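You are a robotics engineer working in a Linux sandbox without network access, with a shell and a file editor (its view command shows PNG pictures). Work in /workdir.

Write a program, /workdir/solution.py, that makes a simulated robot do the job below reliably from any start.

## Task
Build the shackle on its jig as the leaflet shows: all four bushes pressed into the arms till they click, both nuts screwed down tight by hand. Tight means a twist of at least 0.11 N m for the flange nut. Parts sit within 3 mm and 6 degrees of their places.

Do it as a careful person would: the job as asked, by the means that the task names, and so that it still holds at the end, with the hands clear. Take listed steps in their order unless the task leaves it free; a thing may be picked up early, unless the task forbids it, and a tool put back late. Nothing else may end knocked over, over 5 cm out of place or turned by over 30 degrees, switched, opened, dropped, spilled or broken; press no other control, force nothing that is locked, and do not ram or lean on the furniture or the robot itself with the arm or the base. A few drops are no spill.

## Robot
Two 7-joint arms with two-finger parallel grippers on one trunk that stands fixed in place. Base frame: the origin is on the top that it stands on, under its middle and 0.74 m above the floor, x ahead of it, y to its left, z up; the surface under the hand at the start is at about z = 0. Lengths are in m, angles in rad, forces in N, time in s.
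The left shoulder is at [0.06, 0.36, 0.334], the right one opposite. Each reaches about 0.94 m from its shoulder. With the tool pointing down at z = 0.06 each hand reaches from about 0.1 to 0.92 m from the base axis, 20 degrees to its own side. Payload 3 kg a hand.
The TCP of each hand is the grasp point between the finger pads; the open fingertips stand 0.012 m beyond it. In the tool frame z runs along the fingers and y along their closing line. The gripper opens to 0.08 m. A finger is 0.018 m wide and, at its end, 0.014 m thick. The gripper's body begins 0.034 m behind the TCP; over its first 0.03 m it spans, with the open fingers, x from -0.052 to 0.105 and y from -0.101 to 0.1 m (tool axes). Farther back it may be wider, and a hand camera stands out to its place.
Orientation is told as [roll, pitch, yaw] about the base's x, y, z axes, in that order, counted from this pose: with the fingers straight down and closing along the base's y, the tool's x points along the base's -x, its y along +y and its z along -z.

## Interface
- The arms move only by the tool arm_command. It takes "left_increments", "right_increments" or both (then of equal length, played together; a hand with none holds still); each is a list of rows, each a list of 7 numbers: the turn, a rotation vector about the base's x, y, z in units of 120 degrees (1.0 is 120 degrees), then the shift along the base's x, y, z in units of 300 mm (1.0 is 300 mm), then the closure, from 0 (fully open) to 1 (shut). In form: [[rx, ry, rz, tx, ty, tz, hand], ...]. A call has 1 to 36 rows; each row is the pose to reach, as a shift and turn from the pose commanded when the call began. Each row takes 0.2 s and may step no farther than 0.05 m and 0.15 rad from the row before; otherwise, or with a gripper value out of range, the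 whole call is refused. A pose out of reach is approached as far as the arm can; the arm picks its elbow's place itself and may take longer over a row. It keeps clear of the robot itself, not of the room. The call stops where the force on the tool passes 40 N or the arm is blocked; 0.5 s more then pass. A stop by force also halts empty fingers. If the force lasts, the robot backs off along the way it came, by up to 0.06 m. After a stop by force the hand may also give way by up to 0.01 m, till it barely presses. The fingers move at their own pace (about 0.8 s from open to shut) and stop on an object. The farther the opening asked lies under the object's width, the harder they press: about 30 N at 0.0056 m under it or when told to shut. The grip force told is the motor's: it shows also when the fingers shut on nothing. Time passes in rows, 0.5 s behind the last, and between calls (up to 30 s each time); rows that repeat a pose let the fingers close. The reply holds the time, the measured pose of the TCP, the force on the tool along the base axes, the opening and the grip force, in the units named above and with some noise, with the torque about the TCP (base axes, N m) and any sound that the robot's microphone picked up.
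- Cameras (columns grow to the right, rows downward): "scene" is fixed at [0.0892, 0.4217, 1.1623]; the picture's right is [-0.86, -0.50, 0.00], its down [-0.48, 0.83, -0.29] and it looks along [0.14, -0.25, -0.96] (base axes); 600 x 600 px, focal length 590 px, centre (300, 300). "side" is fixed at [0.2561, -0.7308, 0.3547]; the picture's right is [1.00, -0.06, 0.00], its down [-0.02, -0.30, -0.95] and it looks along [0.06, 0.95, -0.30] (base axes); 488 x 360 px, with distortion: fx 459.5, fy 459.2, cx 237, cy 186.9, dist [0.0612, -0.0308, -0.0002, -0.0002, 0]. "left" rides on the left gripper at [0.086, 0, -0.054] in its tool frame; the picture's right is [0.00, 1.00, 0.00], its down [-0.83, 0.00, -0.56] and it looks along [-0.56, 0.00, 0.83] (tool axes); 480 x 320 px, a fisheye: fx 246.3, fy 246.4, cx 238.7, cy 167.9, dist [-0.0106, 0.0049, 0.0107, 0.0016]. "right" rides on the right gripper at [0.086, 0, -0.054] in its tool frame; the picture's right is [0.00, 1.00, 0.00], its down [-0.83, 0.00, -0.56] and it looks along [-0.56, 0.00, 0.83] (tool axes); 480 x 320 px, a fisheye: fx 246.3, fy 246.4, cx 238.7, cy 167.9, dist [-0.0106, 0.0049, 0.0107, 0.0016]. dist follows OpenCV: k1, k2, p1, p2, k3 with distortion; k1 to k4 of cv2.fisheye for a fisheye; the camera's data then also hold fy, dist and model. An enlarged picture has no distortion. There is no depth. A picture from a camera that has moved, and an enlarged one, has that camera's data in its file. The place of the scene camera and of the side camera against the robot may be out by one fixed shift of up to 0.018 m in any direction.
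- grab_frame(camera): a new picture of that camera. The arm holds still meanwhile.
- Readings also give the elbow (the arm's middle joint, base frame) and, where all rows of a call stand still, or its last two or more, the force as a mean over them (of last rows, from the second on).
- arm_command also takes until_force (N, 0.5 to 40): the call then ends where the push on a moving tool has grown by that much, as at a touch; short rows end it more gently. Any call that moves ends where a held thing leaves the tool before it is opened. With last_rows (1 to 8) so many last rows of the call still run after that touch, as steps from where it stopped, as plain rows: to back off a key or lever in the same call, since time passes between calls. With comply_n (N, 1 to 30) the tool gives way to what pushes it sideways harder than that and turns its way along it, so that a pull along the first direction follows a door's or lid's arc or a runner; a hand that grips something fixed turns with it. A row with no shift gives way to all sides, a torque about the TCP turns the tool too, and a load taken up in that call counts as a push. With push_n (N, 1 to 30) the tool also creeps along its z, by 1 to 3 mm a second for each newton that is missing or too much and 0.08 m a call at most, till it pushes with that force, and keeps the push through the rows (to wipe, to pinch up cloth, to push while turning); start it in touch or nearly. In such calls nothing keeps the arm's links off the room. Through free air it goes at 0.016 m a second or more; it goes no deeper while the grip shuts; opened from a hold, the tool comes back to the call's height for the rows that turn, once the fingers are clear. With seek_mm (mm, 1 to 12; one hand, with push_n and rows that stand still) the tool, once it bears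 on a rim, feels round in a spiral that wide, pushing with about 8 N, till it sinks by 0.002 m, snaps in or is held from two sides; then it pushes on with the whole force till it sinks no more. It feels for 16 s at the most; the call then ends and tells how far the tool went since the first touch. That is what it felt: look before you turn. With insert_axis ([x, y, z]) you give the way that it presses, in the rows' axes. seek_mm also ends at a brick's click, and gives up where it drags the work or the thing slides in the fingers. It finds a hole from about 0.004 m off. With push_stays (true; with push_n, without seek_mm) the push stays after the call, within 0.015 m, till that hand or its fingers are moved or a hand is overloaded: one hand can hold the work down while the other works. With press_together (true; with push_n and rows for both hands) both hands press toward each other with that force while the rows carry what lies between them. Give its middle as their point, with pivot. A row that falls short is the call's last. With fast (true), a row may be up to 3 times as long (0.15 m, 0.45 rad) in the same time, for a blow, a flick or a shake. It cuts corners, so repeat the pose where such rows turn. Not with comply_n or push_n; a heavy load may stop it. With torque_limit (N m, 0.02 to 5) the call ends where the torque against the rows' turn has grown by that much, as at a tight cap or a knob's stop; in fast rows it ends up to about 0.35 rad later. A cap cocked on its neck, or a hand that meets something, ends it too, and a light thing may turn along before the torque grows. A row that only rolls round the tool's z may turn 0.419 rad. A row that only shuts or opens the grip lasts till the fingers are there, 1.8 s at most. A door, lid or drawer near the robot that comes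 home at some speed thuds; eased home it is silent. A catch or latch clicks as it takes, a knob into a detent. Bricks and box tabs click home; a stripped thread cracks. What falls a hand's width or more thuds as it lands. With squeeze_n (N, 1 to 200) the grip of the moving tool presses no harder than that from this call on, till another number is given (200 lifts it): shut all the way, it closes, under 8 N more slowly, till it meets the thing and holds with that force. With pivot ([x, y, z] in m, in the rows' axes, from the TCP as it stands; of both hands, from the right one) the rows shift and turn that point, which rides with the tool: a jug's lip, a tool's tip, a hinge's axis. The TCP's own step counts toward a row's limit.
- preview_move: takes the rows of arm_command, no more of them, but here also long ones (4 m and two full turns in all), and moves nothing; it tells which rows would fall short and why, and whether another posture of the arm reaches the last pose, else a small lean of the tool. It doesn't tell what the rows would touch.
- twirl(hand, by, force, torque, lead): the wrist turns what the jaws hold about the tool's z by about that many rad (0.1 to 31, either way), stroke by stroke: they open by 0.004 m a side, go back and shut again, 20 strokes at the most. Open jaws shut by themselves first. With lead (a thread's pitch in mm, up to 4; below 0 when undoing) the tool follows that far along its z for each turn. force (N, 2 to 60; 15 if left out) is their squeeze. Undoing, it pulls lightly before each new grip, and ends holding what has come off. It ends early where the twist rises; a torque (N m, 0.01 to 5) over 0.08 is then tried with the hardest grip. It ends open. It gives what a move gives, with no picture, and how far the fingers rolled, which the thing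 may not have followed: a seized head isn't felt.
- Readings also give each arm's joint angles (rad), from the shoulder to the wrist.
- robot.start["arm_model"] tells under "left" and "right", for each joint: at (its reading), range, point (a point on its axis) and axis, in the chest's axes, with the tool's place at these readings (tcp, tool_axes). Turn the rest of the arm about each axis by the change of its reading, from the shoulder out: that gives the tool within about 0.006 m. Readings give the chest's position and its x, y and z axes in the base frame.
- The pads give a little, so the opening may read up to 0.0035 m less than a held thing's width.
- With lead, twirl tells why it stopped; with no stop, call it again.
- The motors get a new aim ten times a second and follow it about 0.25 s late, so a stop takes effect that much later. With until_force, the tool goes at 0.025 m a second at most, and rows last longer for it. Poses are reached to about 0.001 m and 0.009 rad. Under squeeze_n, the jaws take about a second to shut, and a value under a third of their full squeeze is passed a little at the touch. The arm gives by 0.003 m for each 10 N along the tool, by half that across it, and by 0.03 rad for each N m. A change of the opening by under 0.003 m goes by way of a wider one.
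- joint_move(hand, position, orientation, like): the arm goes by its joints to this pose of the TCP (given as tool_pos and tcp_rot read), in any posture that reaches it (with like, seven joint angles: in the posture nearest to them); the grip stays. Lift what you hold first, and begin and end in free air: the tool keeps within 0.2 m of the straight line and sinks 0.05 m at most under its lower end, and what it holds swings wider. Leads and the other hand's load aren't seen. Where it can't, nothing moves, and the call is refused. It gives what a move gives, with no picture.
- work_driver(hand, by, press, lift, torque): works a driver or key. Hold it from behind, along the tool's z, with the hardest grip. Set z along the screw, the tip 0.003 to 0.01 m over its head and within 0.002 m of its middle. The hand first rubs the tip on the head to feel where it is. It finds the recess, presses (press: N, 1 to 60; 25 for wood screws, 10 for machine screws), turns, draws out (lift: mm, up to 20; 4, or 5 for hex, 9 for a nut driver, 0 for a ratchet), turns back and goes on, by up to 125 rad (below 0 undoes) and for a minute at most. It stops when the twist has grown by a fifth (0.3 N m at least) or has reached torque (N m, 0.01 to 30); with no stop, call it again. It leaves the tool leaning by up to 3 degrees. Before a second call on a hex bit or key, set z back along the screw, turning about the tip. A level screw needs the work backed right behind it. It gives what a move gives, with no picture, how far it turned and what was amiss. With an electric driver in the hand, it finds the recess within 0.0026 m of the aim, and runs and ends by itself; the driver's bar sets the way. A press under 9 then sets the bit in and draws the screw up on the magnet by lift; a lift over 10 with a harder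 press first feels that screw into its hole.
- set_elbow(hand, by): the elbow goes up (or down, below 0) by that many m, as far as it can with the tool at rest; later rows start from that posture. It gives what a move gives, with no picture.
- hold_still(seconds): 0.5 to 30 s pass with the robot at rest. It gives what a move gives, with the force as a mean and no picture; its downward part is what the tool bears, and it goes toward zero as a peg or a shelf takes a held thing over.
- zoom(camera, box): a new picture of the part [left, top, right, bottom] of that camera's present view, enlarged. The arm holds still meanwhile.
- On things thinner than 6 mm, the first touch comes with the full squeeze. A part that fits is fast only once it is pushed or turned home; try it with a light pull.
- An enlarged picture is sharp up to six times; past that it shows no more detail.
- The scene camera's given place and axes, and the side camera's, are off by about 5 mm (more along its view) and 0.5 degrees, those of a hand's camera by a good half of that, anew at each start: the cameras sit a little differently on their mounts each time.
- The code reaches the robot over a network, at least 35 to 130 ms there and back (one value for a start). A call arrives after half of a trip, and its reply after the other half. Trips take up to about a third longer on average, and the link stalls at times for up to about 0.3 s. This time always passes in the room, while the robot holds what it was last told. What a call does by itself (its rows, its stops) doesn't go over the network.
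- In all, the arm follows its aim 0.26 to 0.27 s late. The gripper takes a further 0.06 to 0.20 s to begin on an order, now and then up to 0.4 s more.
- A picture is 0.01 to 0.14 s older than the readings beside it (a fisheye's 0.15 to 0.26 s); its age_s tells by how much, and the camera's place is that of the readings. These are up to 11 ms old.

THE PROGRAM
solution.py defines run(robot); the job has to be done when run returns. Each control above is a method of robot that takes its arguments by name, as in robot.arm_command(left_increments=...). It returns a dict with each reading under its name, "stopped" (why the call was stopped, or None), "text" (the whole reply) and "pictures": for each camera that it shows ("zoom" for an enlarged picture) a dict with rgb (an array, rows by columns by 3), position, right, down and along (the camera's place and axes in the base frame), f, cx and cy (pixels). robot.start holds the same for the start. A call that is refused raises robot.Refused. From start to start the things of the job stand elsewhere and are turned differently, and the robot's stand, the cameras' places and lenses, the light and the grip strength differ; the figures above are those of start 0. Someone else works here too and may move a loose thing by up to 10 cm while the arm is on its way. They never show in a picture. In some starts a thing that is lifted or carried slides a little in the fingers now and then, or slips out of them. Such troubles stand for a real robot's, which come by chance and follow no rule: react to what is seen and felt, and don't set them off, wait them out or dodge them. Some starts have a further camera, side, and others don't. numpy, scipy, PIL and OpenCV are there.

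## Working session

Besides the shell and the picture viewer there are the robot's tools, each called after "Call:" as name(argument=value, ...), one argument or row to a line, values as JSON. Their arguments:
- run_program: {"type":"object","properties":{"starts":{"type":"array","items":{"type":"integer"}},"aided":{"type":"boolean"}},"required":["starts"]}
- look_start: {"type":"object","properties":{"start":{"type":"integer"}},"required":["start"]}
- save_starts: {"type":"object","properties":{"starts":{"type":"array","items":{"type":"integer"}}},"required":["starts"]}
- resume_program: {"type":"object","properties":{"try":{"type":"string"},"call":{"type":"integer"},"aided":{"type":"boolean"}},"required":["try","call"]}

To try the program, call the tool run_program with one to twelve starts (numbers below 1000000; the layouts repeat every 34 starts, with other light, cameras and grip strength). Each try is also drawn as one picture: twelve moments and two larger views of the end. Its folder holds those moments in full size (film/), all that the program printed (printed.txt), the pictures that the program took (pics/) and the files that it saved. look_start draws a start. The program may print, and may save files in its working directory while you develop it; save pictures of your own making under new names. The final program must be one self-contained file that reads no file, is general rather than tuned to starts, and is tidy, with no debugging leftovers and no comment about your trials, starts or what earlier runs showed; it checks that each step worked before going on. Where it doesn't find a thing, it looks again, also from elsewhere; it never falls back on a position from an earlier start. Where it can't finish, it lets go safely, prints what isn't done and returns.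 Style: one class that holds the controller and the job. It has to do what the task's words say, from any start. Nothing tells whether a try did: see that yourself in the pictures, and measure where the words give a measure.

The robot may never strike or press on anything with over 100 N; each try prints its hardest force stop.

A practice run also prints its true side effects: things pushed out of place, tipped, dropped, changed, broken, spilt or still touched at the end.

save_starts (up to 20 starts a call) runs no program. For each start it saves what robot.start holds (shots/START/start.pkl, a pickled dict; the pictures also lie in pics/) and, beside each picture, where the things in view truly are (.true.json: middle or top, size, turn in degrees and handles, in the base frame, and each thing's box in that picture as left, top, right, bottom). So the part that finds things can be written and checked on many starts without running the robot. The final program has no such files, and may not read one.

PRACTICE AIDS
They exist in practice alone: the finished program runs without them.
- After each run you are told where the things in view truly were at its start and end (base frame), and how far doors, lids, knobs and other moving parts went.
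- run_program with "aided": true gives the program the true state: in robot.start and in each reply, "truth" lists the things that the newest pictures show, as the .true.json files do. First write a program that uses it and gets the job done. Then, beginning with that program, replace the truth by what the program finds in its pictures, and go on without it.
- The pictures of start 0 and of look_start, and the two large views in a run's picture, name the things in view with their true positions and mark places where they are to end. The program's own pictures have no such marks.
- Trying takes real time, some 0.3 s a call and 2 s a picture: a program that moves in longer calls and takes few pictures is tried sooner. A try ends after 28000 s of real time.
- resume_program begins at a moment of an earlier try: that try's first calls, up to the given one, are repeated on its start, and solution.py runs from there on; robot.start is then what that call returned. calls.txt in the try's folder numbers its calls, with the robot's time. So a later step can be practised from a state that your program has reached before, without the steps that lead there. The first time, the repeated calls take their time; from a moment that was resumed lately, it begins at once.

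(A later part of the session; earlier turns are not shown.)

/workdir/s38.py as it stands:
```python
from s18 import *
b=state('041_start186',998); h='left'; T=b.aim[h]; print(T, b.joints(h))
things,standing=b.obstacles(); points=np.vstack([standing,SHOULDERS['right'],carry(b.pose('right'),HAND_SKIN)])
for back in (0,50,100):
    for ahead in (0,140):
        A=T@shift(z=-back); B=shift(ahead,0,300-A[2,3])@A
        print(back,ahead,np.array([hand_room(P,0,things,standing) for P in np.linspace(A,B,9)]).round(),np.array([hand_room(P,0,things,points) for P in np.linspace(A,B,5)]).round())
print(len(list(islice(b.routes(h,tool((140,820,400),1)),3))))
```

```bash
cd /workdir && cat src/a_geo.py; cat src/z_dev.py src/z_run.py
```

```text
"""Builds the shackle on its jig, with the hand cameras and the sense of force.

Lengths are in mm, angles in rad. A pose is a 4 x 4 matrix, in the base frame unless told otherwise.
"""
from functools import cache
from heapq import merge, nlargest
from itertools import cycle, islice, product, tee
from operator import attrgetter
from types import SimpleNamespace as Record

import cv2
import numpy as np
from numpy import pi, radians
from numpy.linalg import inv, norm
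from scipy.optimize import least_squares
from scipy.spatial import cKDTree
from scipy.spatial.transform import Rotation


# ---------------------------------------------------------------- poses

def frame(axes=np.eye(3), origin=(0, 0, 0)):
    pose = np.eye(4)
    pose[:3, :3], pose[:3, 3] = axes, origin
    return pose


def shift(x=0, y=0, z=0):
    return frame(origin=(x, y, z))


def turn(axis, angle):
    i, j = {'x': (1, 2), 'y': (2, 0), 'z': (0, 1)}[axis]
    pose = np.eye(4)
    pose[i, i] = pose[j, j] = np.cos(angle)
    pose[j, i], pose[i, j] = np.sin(angle), -np.sin(angle)
    return pose


def nudge(step):
    """The pose of a shift and a rotation vector."""
    return frame(Rotation.from_rotvec(step[3:]).as_matrix(), step[:3])


def difference(start, end):
    """The shift and the rotation vector from one pose to another, along the base's axes."""
    return end[:3, 3] - start[:3, 3], Rotation.from_matrix(end[:3, :3] @ start[:3, :3].T).as_rotvec()


def stepped(pose, way, spin):
    """The pose after a shift and a turn along the base's axes."""
    return frame(Rotation.from_rotvec(spin).as_matrix() @ pose[:3, :3], pose[:3, 3] + way)


def carry(pose, points):
    return np.asarray(points) @ pose[:3, :3].T + pose[:3, 3]


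def apart(first, second):
    """How far two poses differ, with a turn of 0.01 rad counted as 1 mm."""
    way, spin = difference(first, second)
    return norm(way) + 100 * norm(spin)


def lean(pose):
    """The angle between a pose's z and straight up."""
    return np.arccos(np.clip(pose[2, 2], -1, 1))


# ---------------------------------------------------------------- shapes

def tube(radius, low, high, x=0, y=0, bevels=(0, 0), hole=False):
    return Record(sides=0, x=x, y=y, a=radius, b=radius, low=low, high=high, bevels=bevels, hole=hole)


def bore(radius, low, high, x=0, y=0, bevel=0):
    return tube(radius, low, high, x, y, (-bevel, -bevel), True)


def hexagon(flats, low, high, x=0, hole=False):
    return Record(sides=6, x=x, y=0, a=flats / 2, b=flats / 2, low=low, high=high, bevels=(0, 0), hole=hole)


def block(half_x, half_y, low, high, x=0, y=0):
    return Record(sides=4, x=x, y=y, a=half_x, b=half_y, low=low, high=high, bevels=(0, 0), hole=False)


def distance(solids, points):
    """About how far each point lies outside the solids; below zero inside them."""
    x, y, z = points[..., 0], points[..., 1], points[..., 2]
    result = np.full(x.shape, 1e3, x.dtype)
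    for solid in solids:
        u, v, beyond = np.abs(x - solid.x), np.abs(y - solid.y), (solid.low - z, z - solid.high)
        if solid.sides == 4:
            across = np.maximum(u - solid.a, v - solid.b)
        elif solid.sides == 6:
            across = np.maximum(u, 0.5 * u + 0.866 * v) - solid.a
        else:
            across = np.sqrt(u * u + v * v) - solid.a
        for bevel, end in zip(solid.bevels, beyond):
            if bevel:
                across += bevel * np.clip(1 + end / abs(bevel), 0, 1)
        if solid.hole:
            result = np.maximum(result, -np.maximum(across, np.maximum(*beyond) - 1))
        else:
            result = np.minimum(result, np.maximum(across, np.maximum(*beyond)))
    return result


def line(start, end, step):
    """Points along a line, each with the line's direction."""
    start, way = np.array(start, float), np.subtract(end, start)
    count = max(1, round(norm(way) / step))
    return np.c_[start + np.outer((np.arange(count) + 0.5) / count, way), np.tile(way / norm(way), (count, 1))]


def corners(solid):
    if solid.sides == 4:
        return np.array([(1, 1), (-1, 1), (-1, -1), (1, -1)]) * (solid.a, solid.b) + (solid.x, solid.y)
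    angles = pi / 6 + pi / 3 * np.arange(solid.sides)
    return np.c_[np.cos(angles), np.sin(angles)] * solid.a / 0.866 + (solid.x, solid.y)


def rim(solid, z, step, inset=0):
    """Points round a solid at one height, each with the rim's direction."""
    if solid.sides:
        ends = corners(solid)
        return np.vstack([line((*ends[i - 1], z), (*ends[i], z), step) for i in range(solid.sides)])
    angles = np.linspace(0, 2 * pi, max(8, round(2 * pi * solid.a / step)), endpoint=False)
    cos, sin, radius = np.cos(angles), np.sin(angles), solid.a - inset
    return np.c_[solid.x + radius * cos, solid.y + radius * sin, z + 0 * cos, -sin, cos, 0 * cos]


def skin(solids, step):
    """Points all over the surface of the solids."""
    points = []
    for solid in (each for each in solids if not each.hole):
        for z in np.linspace(solid.low, solid.high, 2 + int((solid.high - solid.low) / step)):
            points += [rim(solid, z, step)[:, :3], [(*corner, z) for corner in corners(solid)] or np.zeros((0, 3))]
        xs, ys = (np.linspace(-half, half, 3 + 2 * int(half / step / 2))[1:-1] for half in (solid.a, solid.b))
        faces = np.array(list(product(xs + solid.x, ys + solid.y, (solid.low, solid.high))))
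        points.append(faces[distance([solid], faces) < 0.1])
    points = np.vstack(points)
    return points[distance(solids, points) > -0.5]


def shape(solids, step, marks=()):
    """A thing's model: its solids (holes last), the edges that pictures show, and points on its surface."""
    edges = [rim(mark, mark.high, step) for mark in marks]
    for solid in solids:
        for z, inward, bevel in zip((solid.low, solid.high), (1, -1), solid.bevels):
            edges += [rim(solid, z, step, bevel)] + [rim(solid, z + inward * abs(bevel), step)] * bool(bevel)
        edges += [line((*corner, solid.low), (*corner, solid.high), step) for corner in corners(solid)]
    edges = np.vstack(edges)
    return Record(solids=solids, marks=marks, step=step, edges=edges[distance(solids, edges[:, :3]) > -0.3],
                  skin=skin(solids, 3 * step))


HALF_SPAN = 55
ENDS = (-HALF_SPAN, HALF_SPAN)
LINKS, RINGS = ('arm', 'spacer'), ('bush', 'nut')
PLATE = 12
SOCKET_TOP = 19.9
BOLT_LENGTH = 91.6
BOLT_TOP = PLATE + BOLT_LENGTH
BOARD = [block(115, 115, 0, PLATE)] + [block(20, 7, PLATE, 20, 71, y) for y in (-27, 27)]
PEG_ROW = (-70, 8.5, 73.5)
PAD_EDGES = (((8.75, 9.4, -5), (8.75, 9.4, 8)), ((8.75, 0.5, 9.7), (8.75, 8.5, 9.7)),
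             ((-8, 8.35, -5.3), (8, 8.35, -5.3)), ((-8.75, 0.5, -5.45), (-8.75, 7.5, -5.45)),
             ((-8.75, 0, -5), (-8.75, 0, 0)))
SHAPES = {
    'bolt': shape([hexagon(19, 0, 8), tube(9.5, 8, 10.4), tube(13.45, 10.4, 12), tube(5.9, 12, 88),
                   tube(5, 88, BOLT_LENGTH)], 1.2),
    'bush': shape([tube(9.85, 0, 12, bevels=(1.1, 0)), tube(14.95, 12, 20, bevels=(0, 0.8)),
                   bore(6.45, 0, 20, bevel=1)], 1.2),
    'nut': shape([tube(12.95, 0, 2.8, bevels=(0, 1)), hexagon(19, 2.8, 13), bore(6.35, 0, 13)], 1.2),
    'arm': shape([block(45, 11.05, 0.8, 13.2)] + [tube(17.8, 0, 14, x, bevels=(1.35, 1.35)) for x in ENDS]
                 + [bore(10.15, 0, 14, x, bevel=1) for x in ENDS], 1.8),
    'spacer': shape([block(45, 4.05, 2, 20)] + [tube(12.9, 0, 22, x, bevels=(0.65, 0.65)) for x in ENDS]
                    + [bore(6.45, 0, 22, x, bevel=1.15) for x in ENDS], 1.8),
    'jig': shape([block(99.2, 49, 0, PLATE)] + [tube(17.95, PLATE, SOCKET_TOP, x) for x in ENDS]
                 + [hexagon(20.1, PLATE + 1, SOCKET_TOP, x, hole=True) for x in ENDS], 2.2,
                 [tube(2.5, PLATE, 14.6, x, y) for x, y in product((-90, 90), (-40, 40))]
                 + [block(34.9, 5.45, PLATE, 12.1, 0, 41)]),
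    'spacer board': shape(BOARD + [tube(5.8, PLATE, 20, -72, -y) for y in PEG_ROW], 2.5),
    'bolt board': shape(BOARD + [tube(5.8, PLATE, 20, -72, y) for y in PEG_ROW]
                        + [tube(16.5, PLATE, 20, 0, y) for y in (-44, 44)]
                        + [bore(11.5, PLATE + 1, 20, 0, y) for y in (-44, 44)], 2.5),
    'leaflet': shape([block(210, 150, -3, 0, y=150)], 5),
    'pad': Record(solids=[], edges=np.vstack([line(*ends, 0.4) for ends in PAD_EDGES])),
}
SHAPES['leaflet'].skin = skin([block(222, 155, -70, 8, y=150)], 15)
ROBOT = ([tube(73, 0, 340, 60, y) for y in (-360, 360)] + [block(75, 100, 0, 25, 0, y) for y in (-360, 360)]
         + [tube(52, 0, 40), tube(46, 40, 60), tube(32, 60, 86), block(58, 26, 86, 109, 18), tube(28, 109, 300, -10)])
KEEP_OUT = [tube(*size, 60, y) for y in (-360, 360) for size in ((100, 45, 105), (88, 105, 340))]
BACK, FLANK, TABLE_HALF = 710, 1020, 680
ROBOT_SKIN = skin(ROBOT + KEEP_OUT, 12)
SHOULDERS = {hand: skin([block(125, 70, 235, 420, 60, y), tube(85, 420, 720, 60, y)], 25)
             for hand, y in (('left', 360), ('right', -360))}

DOWN = turn('y', pi)
CAMERA_TILT = -0.597
MOUNT = shift(86, 0, -54) @ turn('y', CAMERA_TILT) @ turn('z', pi / 2)
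PAD_HALF, PAD_END = 9, 12.5
HAND_BODY = [block(21, 103, -50, -34), block(26, 103, -75, -50), block(32, 103, -114, -75),
             block(11, 16, -82, -46, -41), block(18, 14, -83, -49, 89.5), block(16, 14, -100, -77, 44),
             block(8, 14, -90, -70, 68), tube(46, -165, -112), block(25, 50, -162, -112, 0, 49),
             tube(60, -267, -165)]
HAND_SKIN = skin(HAND_BODY, 18)
OPEN_TIPS = np.array(list(product((-PAD_HALF, PAD_HALF), (-54, -40, 40, 54), (PAD_END,))))


def fingers(width):
    """The solids of the fingers at an opening, in the tool's frame."""
    layers = ((PAD_HALF, 7.5, -7, PAD_END), (10.5, 11, -22, -7), (10.5, 14, -34, -22))
    return [block(half, thick, low, high, 0, side * (width / 2 + thick))
            for side in (-1, 1) for half, thick, low, high in layers]


def headroom(points):
    """How far the points keep from the table, from the frame at the back of the bench and from its sides."""
    return min(points[:, 2].min(), BACK - points[:, 0].max(), FLANK - np.abs(points[:, 1]).max())


def base_room(tips):
    """How far fingertips keep outside the ring round each arm's base that the robot bars them from."""
    tips = tips[tips[:, 2] < 350]
    return np.hypot(tips[:, 0] - 60, np.abs(tips[:, 1]) - 360).min(initial=200) - 95


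def hand_room(pose, opening, things, points):
    """How much more room than it needs a hand has among the things and points."""
    hull = carry(pose, HAND_SKIN)
    rough = min(headroom(hull), distance(KEEP_OUT, hull[::2]).min() + 2, base_room(carry(pose, OPEN_TIPS)))
    if rough < 2:
        return rough - 4
    local = carry(inv(pose), points[points[:, 2] > min(hull[:, 2].min(), pose[2, 3] - 30) - 25])
    local = local[(np.abs(local - (25, 0, -125)) < (115, 130, 170)).all(1)].astype('f4')
    across = np.outer((-1, 1), opening / 2 + np.array((0, 7, 15))).ravel()
    tips = carry(pose, list(product((-PAD_HALF, PAD_HALF), across, (PAD_END,))))
    near = [thing for thing in things if norm(thing.pose[:2, 3] - pose[:2, 3]) < 200 and pose[2, 3] < 150]
    return min(headroom(hull) - 4, distance(HAND_BODY, local).min(initial=30) - 4,
               2 * distance(fingers(opening), local).min(initial=30) - 2, 8 * gaps(tips, near).min() - 6)


def tool(point, yaw=0, pitch=0):
    """A tool pose; a pitch over zero puts the camera on the upper side."""
    return shift(*point) @ turn('z', yaw) @ turn('y', pitch) @ DOWN


def touches(place, opening, pitches, count, roll=0, short=0):
    """Offers of tool poses, from so many sides, whose lowest fingertip edge is just over a place, or short of it."""
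    return [Record(pose=(place @ spin @ shift(short * np.sign(pitch)) @ turn('x', roll) @ turn('y', pitch) @ DOWN
                         @ shift(PAD_HALF * np.sign(pitch), (opening / 2 + 14) * np.sign(roll), -PAD_END - 1.5)),
                   opening=opening, cost=abs(roll) * 3 + short / 3)
            for spin, pitch in product(spins(count), radians(pitches))]


def viewpoint(point, yaw, pitch, reach):
    """The tool pose whose camera has a point in the middle of its picture, that far away."""
    pose = tool((0, 0, 0), yaw, pitch)
    return shift(*(np.array(point) - carry(pose @ MOUNT, (0, 0, reach)))) @ pose


def gaps(points, things):
    """How far each point lies from the table and from the things."""
    return np.min([points[:, 2]] + [distance(SHAPES[thing.kind].solids, carry(inv(thing.pose), points))
                                    for thing in things], 0)


def middle(kind):
    return np.array((0, 0, SHAPES[kind].skin[:, 2].max() / 2))


def grounded(kind, pose):
    """The pose of a part that is turned so and lies on a level top, with its middle over the origin."""
    pose = frame(pose[:3, :3]) @ shift(*-middle(kind))
    return shift(z=-carry(pose, SHAPES[kind].skin)[:, 2].min()) @ pose


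def entry(kind, seat):
    """How high over its seat a part first meets the socket or the bolts."""
    return (SOCKET_TOP if kind == 'bolt' else BOLT_TOP) - carry(seat, SHAPES[kind].skin)[:, 2].min()


# ---------------------------------------------------------------- grips

def spins(count):
    return [turn('z', 2 * pi * i / count) for i in range(count)]


def flip(kind):
    """The move that turns a part upside down."""
    return shift(*middle(kind)) @ turn('x', pi) @ shift(*-middle(kind))


def symmetries(kind):
    """The moves that leave a part as it is. An arm takes its bushes from one side only."""
    if kind == 'spacer':
        return [spin @ side for spin in spins(2) for side in (np.eye(4), flip(kind))]
    return spins({'arm': 2, 'bush': 12}.get(kind, 6))


def holds(kind, width, point, axes=np.eye(4), round_faces=False, cost=0, depths=(7, 9, 10.5), asides=(0, -5, 5)):
    """Tool poses in a part's frame, pitched all round, whose pads meet the part at a point.

    The point lies at one of the depths beyond the pads' middle and at one of the asides from it.
    """
    found = []
    for pitch, depth, aside in product(range(-180, 180, 10), depths, asides):
        pose = shift(*point) @ axes @ turn('y', radians(pitch)) @ DOWN @ shift(aside, 0, -depth)
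        local = carry(inv(pose), SHAPES[kind].skin)
        if distance(fingers(width + 1), local).min() > 0.3 and distance(HAND_BODY, local).min() > 3:
            found.append(Record(pose=pose, width=width, round_faces=round_faces,
                                cost=cost + 0.12 * abs(aside) + 0.04 * (depth - depths[0]) ** 2))
    return found


def bar_holds(kind, width, depths):
    """Holds on a link: on its bar, near the middle or farther out, and on the two faces of an eye."""
    level = middle(kind)[2]
    return [hold for side in (-1, 1) for hold in
            holds(kind, width, (9 * side, 0, level), depths=depths, asides=(0,))
            + holds(kind, width, (20 * side, 0, level), cost=0.3, depths=depths, asides=(0,))
            + holds(kind, width, (28 * side, 0, level), cost=0.4, depths=depths, asides=(0,))
            + holds(kind, 2 * level, (59 * side, 0, level), turn('x', pi / 2), cost=0.4, depths=(3, 8), asides=(0,))
            if (hold.pose[2, 2] if hold.width == width else -hold.pose[1, 2]) < -0.5]


def hides_head(grasp):
    """Whether the flange of a bolt that is held so hides its head from the hand's camera."""
    return grasp[2, 0] > 0.25


def bolt_holds():
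    """Holds on a bolt's shank, at several heights."""
    found = [hold for height, cost in ((62, 0), (48, 0.2), (72, 0.4), (32, 0.8))
             for hold in holds('bolt', 12, (0, 0, height), round_faces=True, cost=cost, depths=(3, 7, 10), asides=(0,))]
    for hold in found:
        hold.cost += 1.2 * hides_head(hold.pose)
    return found


HOLDS = {
    'bolt': bolt_holds(),
    'bush': (holds('bush', 30, (0, 0, 16), round_faces=True)
             + holds('bush', 20, (0, 0, 5.5), round_faces=True, cost=0.1)),
    'nut': (holds('nut', 19, (0, 0, 10), turn('z', pi / 2))
            + holds('nut', 26, (0, 0, 1.3), round_faces=True, cost=0.8, depths=(5, 8, 10))),
    'arm': bar_holds('arm', 22.1, (7, 10)),
    'spacer': bar_holds('spacer', 8.1, (5, 8)),
}
HOLDS['arm'] += [Record(**{**vars(hold), 'pose': flip('arm') @ hold.pose}) for hold in HOLDS['arm']]


def grips(kind, pose):
    """All holds on a part at a pose, from each of its sides; those of one family serve alike afterwards."""
    x, y = pose[2, :2] if abs(pose[2, 2]) < 0.99 else (1, 0)
    flats = symmetries(kind)
    rounds = [turn('z', np.arctan2(y, x)) @ spin for spin in spins(36)]
    return [Record(grasp=side @ hold.pose, width=hold.width, cost=hold.cost + 0.6 * (hold.round_faces and i % 3 > 0),
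                   family=(number, i % 6 * (hold.round_faces and kind == 'nut')))
            for number, hold in enumerate(HOLDS[kind]) for i, side in enumerate(rounds if hold.round_faces else flats)]


import pickle, time, os, re, traceback
np.set_printoptions(precision=2, suppress=True, linewidth=200)
CAP = 4500
LOG = open('log.txt', 'w'); COUNT = [0]; SHOTS = []
def say(*a):
    print(*a, file=LOG, flush=True)
def ptxt(T):
    return f'{T[:3,3]} lean{np.degrees(lean(T)):.1f} yaw{np.degrees(np.arctan2(T[1,0],T[0,0])):.1f}'
def dtxt(T):
    a, b = difference(np.eye(4), T); return f'{a} {np.degrees(b).round(1)}'
class Spy:
    def __init__(s, r): s.r = r; s.start = r.start; s.Refused = r.Refused; s.text = open('texts.txt', 'w')
    def __getattr__(s, name):
        def f(**k):
            out = getattr(s.r, name)(**k); COUNT[0] += 1
            if name == 'arm_command' and out['time'] > CAP: raise KeyError('time cap')
            if name == 'preview_move':
                print(COUNT[0], name, out['text'][:300].replace('\n', ' ') if 'would fall' in out['text'] else 'ok', file=s.text, flush=True)
            elif name != 'zoom':
                h = 'left' if 'left_increments' in k or k.get('hand') == 'left' else 'right'
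                extra = ' ; '.join(l for l in out['text'].split('\n') if not re.match(r'(left_|right_|time|chest|head pan|stops so far|\w+ joints allow)', l))
                opts = {a: (len(b) if 'incr' in a else b) for a, b in k.items()}
                print(COUNT[0], name, opts, out['time'], h, 1000 * np.array(out[h + '_tool_pos']), out[h + '_ft_force'], out[h + '_gripper_width'], extra, file=s.text, flush=True)
            if 'truth' in out: s.truth = out['truth']
            return out
        return f
B = ShackleBuilder
def wrap(name, after):
    old = getattr(B, name)
    def new(self, *a, **k):
        before = [x.pose.copy() for x in a if hasattr(x, 'pose')], {h: p.grasp.copy() for h, p in self.held.items() if p}
        t = time.process_time()
        out = None
        try:
            out = old(self, *a, **k)
        finally:
            try: say(f'#{COUNT[0]} t{self.now["time"]:.0f} c{time.process_time()-t:.1f} {name}', after(self, out, before, *a))
            except Exception as e: say(f'#{COUNT[0]}', name, 'failed')
        return out
    setattr(B, name, new)
def keep(self, out, before, *a):
    d = {k: v for k, v in vars(out).items() if k in ('f', 'centre', 'hand', 'tool', 'width', 'camera')}
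    d['png'] = cv2.imencode('.png', out.rgb)[1]; d['truth'] = getattr(self.robot, 'truth', None) if 'truth' in vars(self.robot) else None
    d['things'] = [dict(kind=t.kind, pose=self.pose(h) @ inv(t.grasp) if h else t.pose) for t in self.things for h in [next((h for h, p in self.held.items() if p is t), None)]]
    pickle.dump(d, open(f'pic{COUNT[0]}.pkl', 'wb'))
_look = B.look
def look(self, *a):
    out = _look(self, *a); keep(self, out, None); return out
B.look = look
wrap('inspect', lambda s, o, b, h, part, pics: f'{part.kind} {ptxt(part.pose)} d{carry(part.pose,middle(part.kind))-carry(b[0][0],middle(part.kind))} clear{part.clear:.2f}')
wrap('check_grip', lambda s, o, b, h, *a: f'{dtxt(inv(s.held[h].grasp) @ b[1][h])} clear{s.held[h].clear:.2f}')
wrap('plan_pick', lambda s, o, b, part, *a: f'{o.hand} w{o.grip.width} tilt{np.degrees(lean(o.pose@DOWN)):.0f} rel{np.degrees(lean(o.grip.grasp@DOWN)):.0f} cost{o.cost:.2f}')
wrap('take', lambda s, o, b, h, part, *a: f'{part.kind} {o} {s.width(h):.1f}')
wrap('retake', lambda s, o, b, *a: f'{s.unsure}')
wrap('plan_slide', lambda s, o, b, *a: f'{o.stance.hand} {ptxt(o.stance.pose@DOWN)} open{o.stance.opening} pushed{o.pushed} way {o.way[:2]}')
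wrap('slide', lambda s, o, b, *a: '')
wrap('put_on', lambda s, o, b, st: '')
wrap('put_down', lambda s, o, b, h: f'{s.pose(h)[:2,3]}')
wrap('centre_arm', lambda s, o, b: '')
wrap('hand_over', lambda s, o, b, *a: '')
wrap('press', lambda s, o, b, *a: re.findall(r'heard: \w+', s.heard))
wrap('calibrate', lambda s, o, b, *a: f'{ptxt(s.jig)} ' + ' '.join(dtxt(inv(MOUNT) @ m) for m in s.mount.values()))
wrap('find_loose_parts', lambda s, o, b, *a: ' '.join(f'{t.kind[:2]}{np.degrees(lean(t.pose)):.0f}:{t.clear:.2f}' for t in s.things))
def checkpoint(b):
    pickle.dump({k: v for k, v in vars(b).items() if k not in ('robot', 'lookouts')}, open(f'state{COUNT[0]}.pkl', 'wb')); say(f'checkpoint {COUNT[0]}')
FIRST = [0]
_build_in, _feel, _twirl, _hover = B.build_in, B.feel, B.twirl, B.hover
def build_in(self, number):
    if number < FIRST[0]: return
    checkpoint(self)
    try: return _build_in(self, number)
    except RuntimeError as e:
        say(f'#{COUNT[0]} TROUBLE step {number}', e); raise
B.build_in = build_in
def feel(self, hand, goal, force, pace=1.2):
    out = _feel(self, hand, goal, force, pace)
    p = self.held[hand]; T = self.pose(hand) @ inv(p.grasp) if p else self.pose(hand)
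    if not out: say(f'  #{COUNT[0]} touch{force}', (inv(self.jig) @ T)[:3, 3], 'miss', (self.pose(hand) - goal)[:3, 3])
    return out
B.feel = feel
wrap('twirl', lambda s, o, b, h, a: f'{(inv(s.jig) @ s.pose(h))[:3, 3]} {o}')
STRESS = os.path.exists('/workdir/stress.txt'); DROPPED = set()
def hover(self, stance):
    hand, part, n = stance.hand, self.held[stance.hand], len(self.built)
    rng = np.random.default_rng([n, int(abs(self.jig[1, 3]) * 1000)])
    if STRESS and n not in DROPPED and rng.random() < float(open('/workdir/stress.txt').read()):
        DROPPED.add(n); r = rng.choice((0, 1, 1)) * rng.uniform(3, 60); a = rng.uniform(0, 7)
        off = shift(r * np.cos(a), r * np.sin(a), rng.uniform(0, 25))
        up = max(0, 115 - carry(stance.seat, SHAPES[part.kind].skin)[:, 2].min() - entry(part.kind, stance.seat) - 28) * (r > 0 and n > 0)
        if self.arrive(hand, off @ shift(z=entry(part.kind, stance.seat) + 28 + up - stance.height) @ stance.pose):
            say(f'#{COUNT[0]} DROP step {n} {part.kind}', off[:3, 3])
            self.opening[hand] = part.width + 30
            self.call('arm_command', **self.rows(hand, [self.aim[hand]] * 6))
            self.set_opening(hand, 0)
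    return _hover(self, stance)
B.hover = hover
def builder(robot):
    spy = Spy(robot)
    if os.path.exists('/workdir/resume.pkl'):
        b = B.__new__(B); vars(b).update(pickle.load(open('/workdir/resume.pkl', 'rb'))); b.robot = spy
        for k,v in vars(B(Record(start=pickle.load(open('/workdir/shots/8/start.pkl','rb'))))).items(): vars(b).setdefault(k,v)
        b.built = b.built if isinstance(b.built, dict) else dict(enumerate(b.built))
        COUNT[0] = int(open('/workdir/resume.txt').read()); FIRST[0] = len(b.built); b.survey = lambda: None
        return b, True
    return B(spy), False
def run(robot):
    b, resumed = builder(robot)
    try: b.build()
    except Exception: say(traceback.format_exc()); print('CRASH')
    import resource
    print(b.now['time'], round(time.process_time()), resource.getrusage(resource.RUSAGE_SELF).ru_maxrss // 1024, 'MB')
```

```bash
cd /workdir && python s38.py; cat s18.py | head -40; cat ed.py; grep -n "" runs/041_start186/texts.txt | sed -n '/^[0-9]*:9[0-9][0-9] /p' | tail -30 | cut -c1-260
```

```text
[[   0.49   -0.39    0.78  168.54]
 [  -0.21   -0.92   -0.32 -167.98]
 [   0.85   -0.     -0.53   58.11]
 [   0.      0.      0.      1.  ]] [ 0.52  0.98  1.06  2.31 -2.13  1.58 -0.64]
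0 0 [-4. -4. -4. -4. -2.  9. 26. 26. 26.] [-4. -4. -2. 26. 26.]
0 140 [-4. -4. -0.  4. 13. 22. 26. 26. 26.] [-4. -0. 13. 26. 26.]
50 0 [-5. -5. -5. -5. -4.  2. 14. 26. 26.] [-5. -5. -4. 14. 26.]
50 140 [ -5. -12. -18. -17. -13.   8.  26.  26.  26.] [ -5. -18. -13.  26.  26.]
100 0 [-5. -5. -5. -5. -5. -2. -0.  7. 26.] [-5. -5. -5. -0. 26.]
100 140 [ -5. -12. -19. -25. -21.  -4.  19.  26.  26.] [ -5. -19. -21.  19.  26.]
0
from dv import *
import re
def nums(run,pat): return sorted(int(re.findall(pat+r'(\d+)',f)[0]) for f in glob.glob(f'/workdir/runs/{run}/{pat}*.pkl'))
def rawpic(run,n):
    p=Record(**pickle.load(open(f'/workdir/runs/{run}/pic{n}.pkl','rb'))); p.rgb=cv2.imdecode(p.png,1); return p
if __name__=='__main__':
  for run in sorted(os.listdir('runs')):
    if run[:3] not in('035','037','038') or not nums(run,'state'): continue
    b=state(run,nums(run,'state')[0]); P=[rawpic(run,n) for n in nums(run,'pic')[:24]]; out=[]
    for p in P: p.camera=p.tool@b.mount[p.hand]; p.free=np.full((480,480),2,'u1'); p.field=np.zeros((480,480,2),'f4'); blank(p,fingers(p.width)+HAND_BODY[:1],p.tool,0)
    for t in b.things:
        if t.kind in LINKS+('jig',):
            pts=carry(t.pose,np.array([(x,0,middle(t.kind)[2]) for x in range(-35,36,10)])); C=[]
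            for p in P:
                px=project(p,carry(inv(p.camera),pts)); ok=sample(p.free,px)>0; C+=list(np.c_[sample(p.rgb,px),np.full(len(px),np.median(p.rgb))][ok])
            C=np.array(C,float); out.append(f'{t.kind[:2]} {np.median(C[:,:3],0).astype(int)} v{np.percentile(C[:,:3].max(1)/C[:,3],[20,80])} b/r{np.percentile(C[:,2]/(C[:,0]+1),[20,80])}' if t.kind!='jig' else f'ji v{np.percentile(C[:,:3].max(1)/C[:,3],[20,80])}')
    print(run[4:],' '.join(o for o in out if not o.startswith('ar')),[o for o in out if o.startswith('ar')][0])
def sub(f,a,b):
    f='/workdir/src/'+f; s=open(f).read(); assert s.count(a)==1,(f,a,s.count(a)); open(f,'w').write(s.replace(a,b))
def cut(f,a,b,new):
    f='/workdir/src/'+f; s=open(f).read(); i=s.index(a); j=s.index(b,i); open(f,'w').write(s[:i]+new+s[j:])
714:969 preview_move left hand would fall short: row 20, 21, 22, 23, 24 (row 20: the arm would meet the other arm; short by 0.103 m and 0.0 rad; another posture of the arm reaches the last pose)
715:970 preview_move left hand would fall short: row 19, 20, 21, 22, 23 (row 19: the arm would meet the other arm; short by 0.085 m and 0.0 rad; another posture of the arm reaches the last pose)
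716:971 preview_move left hand would fall short: row 20, 21, 22, 23, 24 (row 20: the arm would meet the other arm; short by 0.094 m and 0.0 rad; another posture of the arm reaches the last pose)
717:972 preview_move left hand would fall short: row 19, 20, 21, 22, 23 (row 19: the arm would meet the other arm; short by 0.076 m and 0.0 rad; another posture of the arm reaches the last pose)
718:973 preview_move left hand would fall short: row 20, 21, 22, 23, 24 (row 20: the arm would meet the other arm; short by 0.106 m and 0.0 rad; another posture of the arm reaches the last pose)
719:974 preview_move left hand would fall short: row 19, 20, 21, 22, 23 (row 19: the arm would meet the other arm; short by 0.09 m and 0.0 rad; another posture of the arm reaches the last pose)
720:975 preview_move left hand would fall short: row 20, 21, 22, 23, 24 (row 20: the arm would meet the other arm; short by 0.1 m and 0.0 rad; another posture of the arm reaches the last pose)
721:976 preview_move left hand would fall short: row 19, 20, 21, 22, 23 (row 19: the arm would meet the other arm; short by 0.081 m and 0.0 rad; another posture of the arm reaches the last pose)
722:977 preview_move left hand would fall short: row 20, 21, 22, 23, 24 (row 20: the arm would meet the other arm; short by 0.11 m and 0.0 rad; another posture of the arm reaches the last pose)
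723:978 preview_move left hand would fall short: row 19, 20, 21, 22, 23 (row 19: the arm would meet the other arm; short by 0.095 m and 0.0 rad; another posture of the arm reaches the last pose)
724:979 preview_move left hand would fall short: row 20, 21, 22, 23, 24 (row 20: the arm would meet the other arm; short by 0.104 m and 0.0 rad; another posture of the arm reaches the last pose)
725:980 preview_move left hand would fall short: row 19, 20, 21, 22, 23 (row 19: the arm would meet the other arm; short by 0.087 m and 0.0 rad; another posture of the arm reaches the last pose)
726:981 preview_move left hand would fall short: row 20, 21, 22, 23, 24 (row 20: the arm would meet the other arm; short by 0.114 m and 0.0 rad; another posture of the arm reaches the last pose)
727:982 preview_move left hand would fall short: row 19, 20, 21, 22, 23 (row 19: the arm would meet the other arm; short by 0.1 m and 0.0 rad; another posture of the arm reaches the last pose)
728:983 preview_move left hand would fall short: row 20, 21, 22, 23, 24 (row 20: the arm would meet the other arm; short by 0.106 m and 0.0 rad; another posture of the arm reaches the last pose)
729:984 preview_move left hand would fall short: row 19, 20, 21, 22, 23 (row 19: the arm would meet the other arm; short by 0.092 m and 0.0 rad; another posture of the arm reaches the last pose)
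730:985 preview_move left hand would fall short: row 20, 21, 22, 23, 24 (row 20: the arm would meet the other arm; short by 0.115 m and 0.0 rad; another posture of the arm reaches the last pose)
731:986 preview_move left hand would fall short: row 19, 20, 21, 22, 23 (row 19: the arm would meet the other arm; short by 0.106 m and 0.0 rad; another posture of the arm reaches the last pose)
732:987 preview_move left hand would fall short: row 20, 21, 22, 23, 24 (row 20: the arm would meet the other arm; short by 0.108 m and 0.0 rad; another posture of the arm reaches the last pose)
733:988 preview_move left hand would fall short: row 19, 20, 21, 22, 23 (row 19: the arm would meet the other arm; short by 0.098 m and 0.0 rad; another posture of the arm reaches the last pose)
734:989 preview_move ok
735:990 arm_command {'left_increments': 32} 1603.4 left [348.2 168.3 136.7] [0.4, 0.5, -1.2] 0.0 
736:991 arm_command {'left_increments': 20} 1608.1 left [ 221.8 -202.4   74.9] [0.8, 0.3, -0.4] 0.0 
737:992 hold_still {'seconds': 0.5} 1609.2 right [ 142.2 -820.8  401. ] [-0.3, 0.4, -0.2] 0.0398 
738:994 arm_command {'left_increments': 4} 1610.9 left [ 260.1 -218.9   49.2] [-0.1, -0.3, -0.5] 0.0 
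739:995 arm_command {'left_increments': 16, 'until_force': 2} 1613.9 left [ 260.9 -219.3   39.1] [0.3, 0.2, 0.6] 0.0 stopped in row 11 (left hand): the force on the tool changed by as much as was asked; the commanded pose now lies on the row's line, as far alo
740:996 arm_command {'left_increments': 36, 'push_n': 3.5} 1621.7 left [ 252. -210.   26.] [8.4, -9.1, 17.7] 0.0 
741:997 arm_command {'left_increments': 11, 'push_n': 3.5} 1624.6 left [ 207.8 -184.3   21.6] [1.6, 0.4, 0.3] 0.0 
742:998 arm_command {'left_increments': 6} 1626.5 left [ 168.3 -167.9   57.9] [-0.3, 0.4, 0.1] 0.0 
743:999 preview_move ok
```

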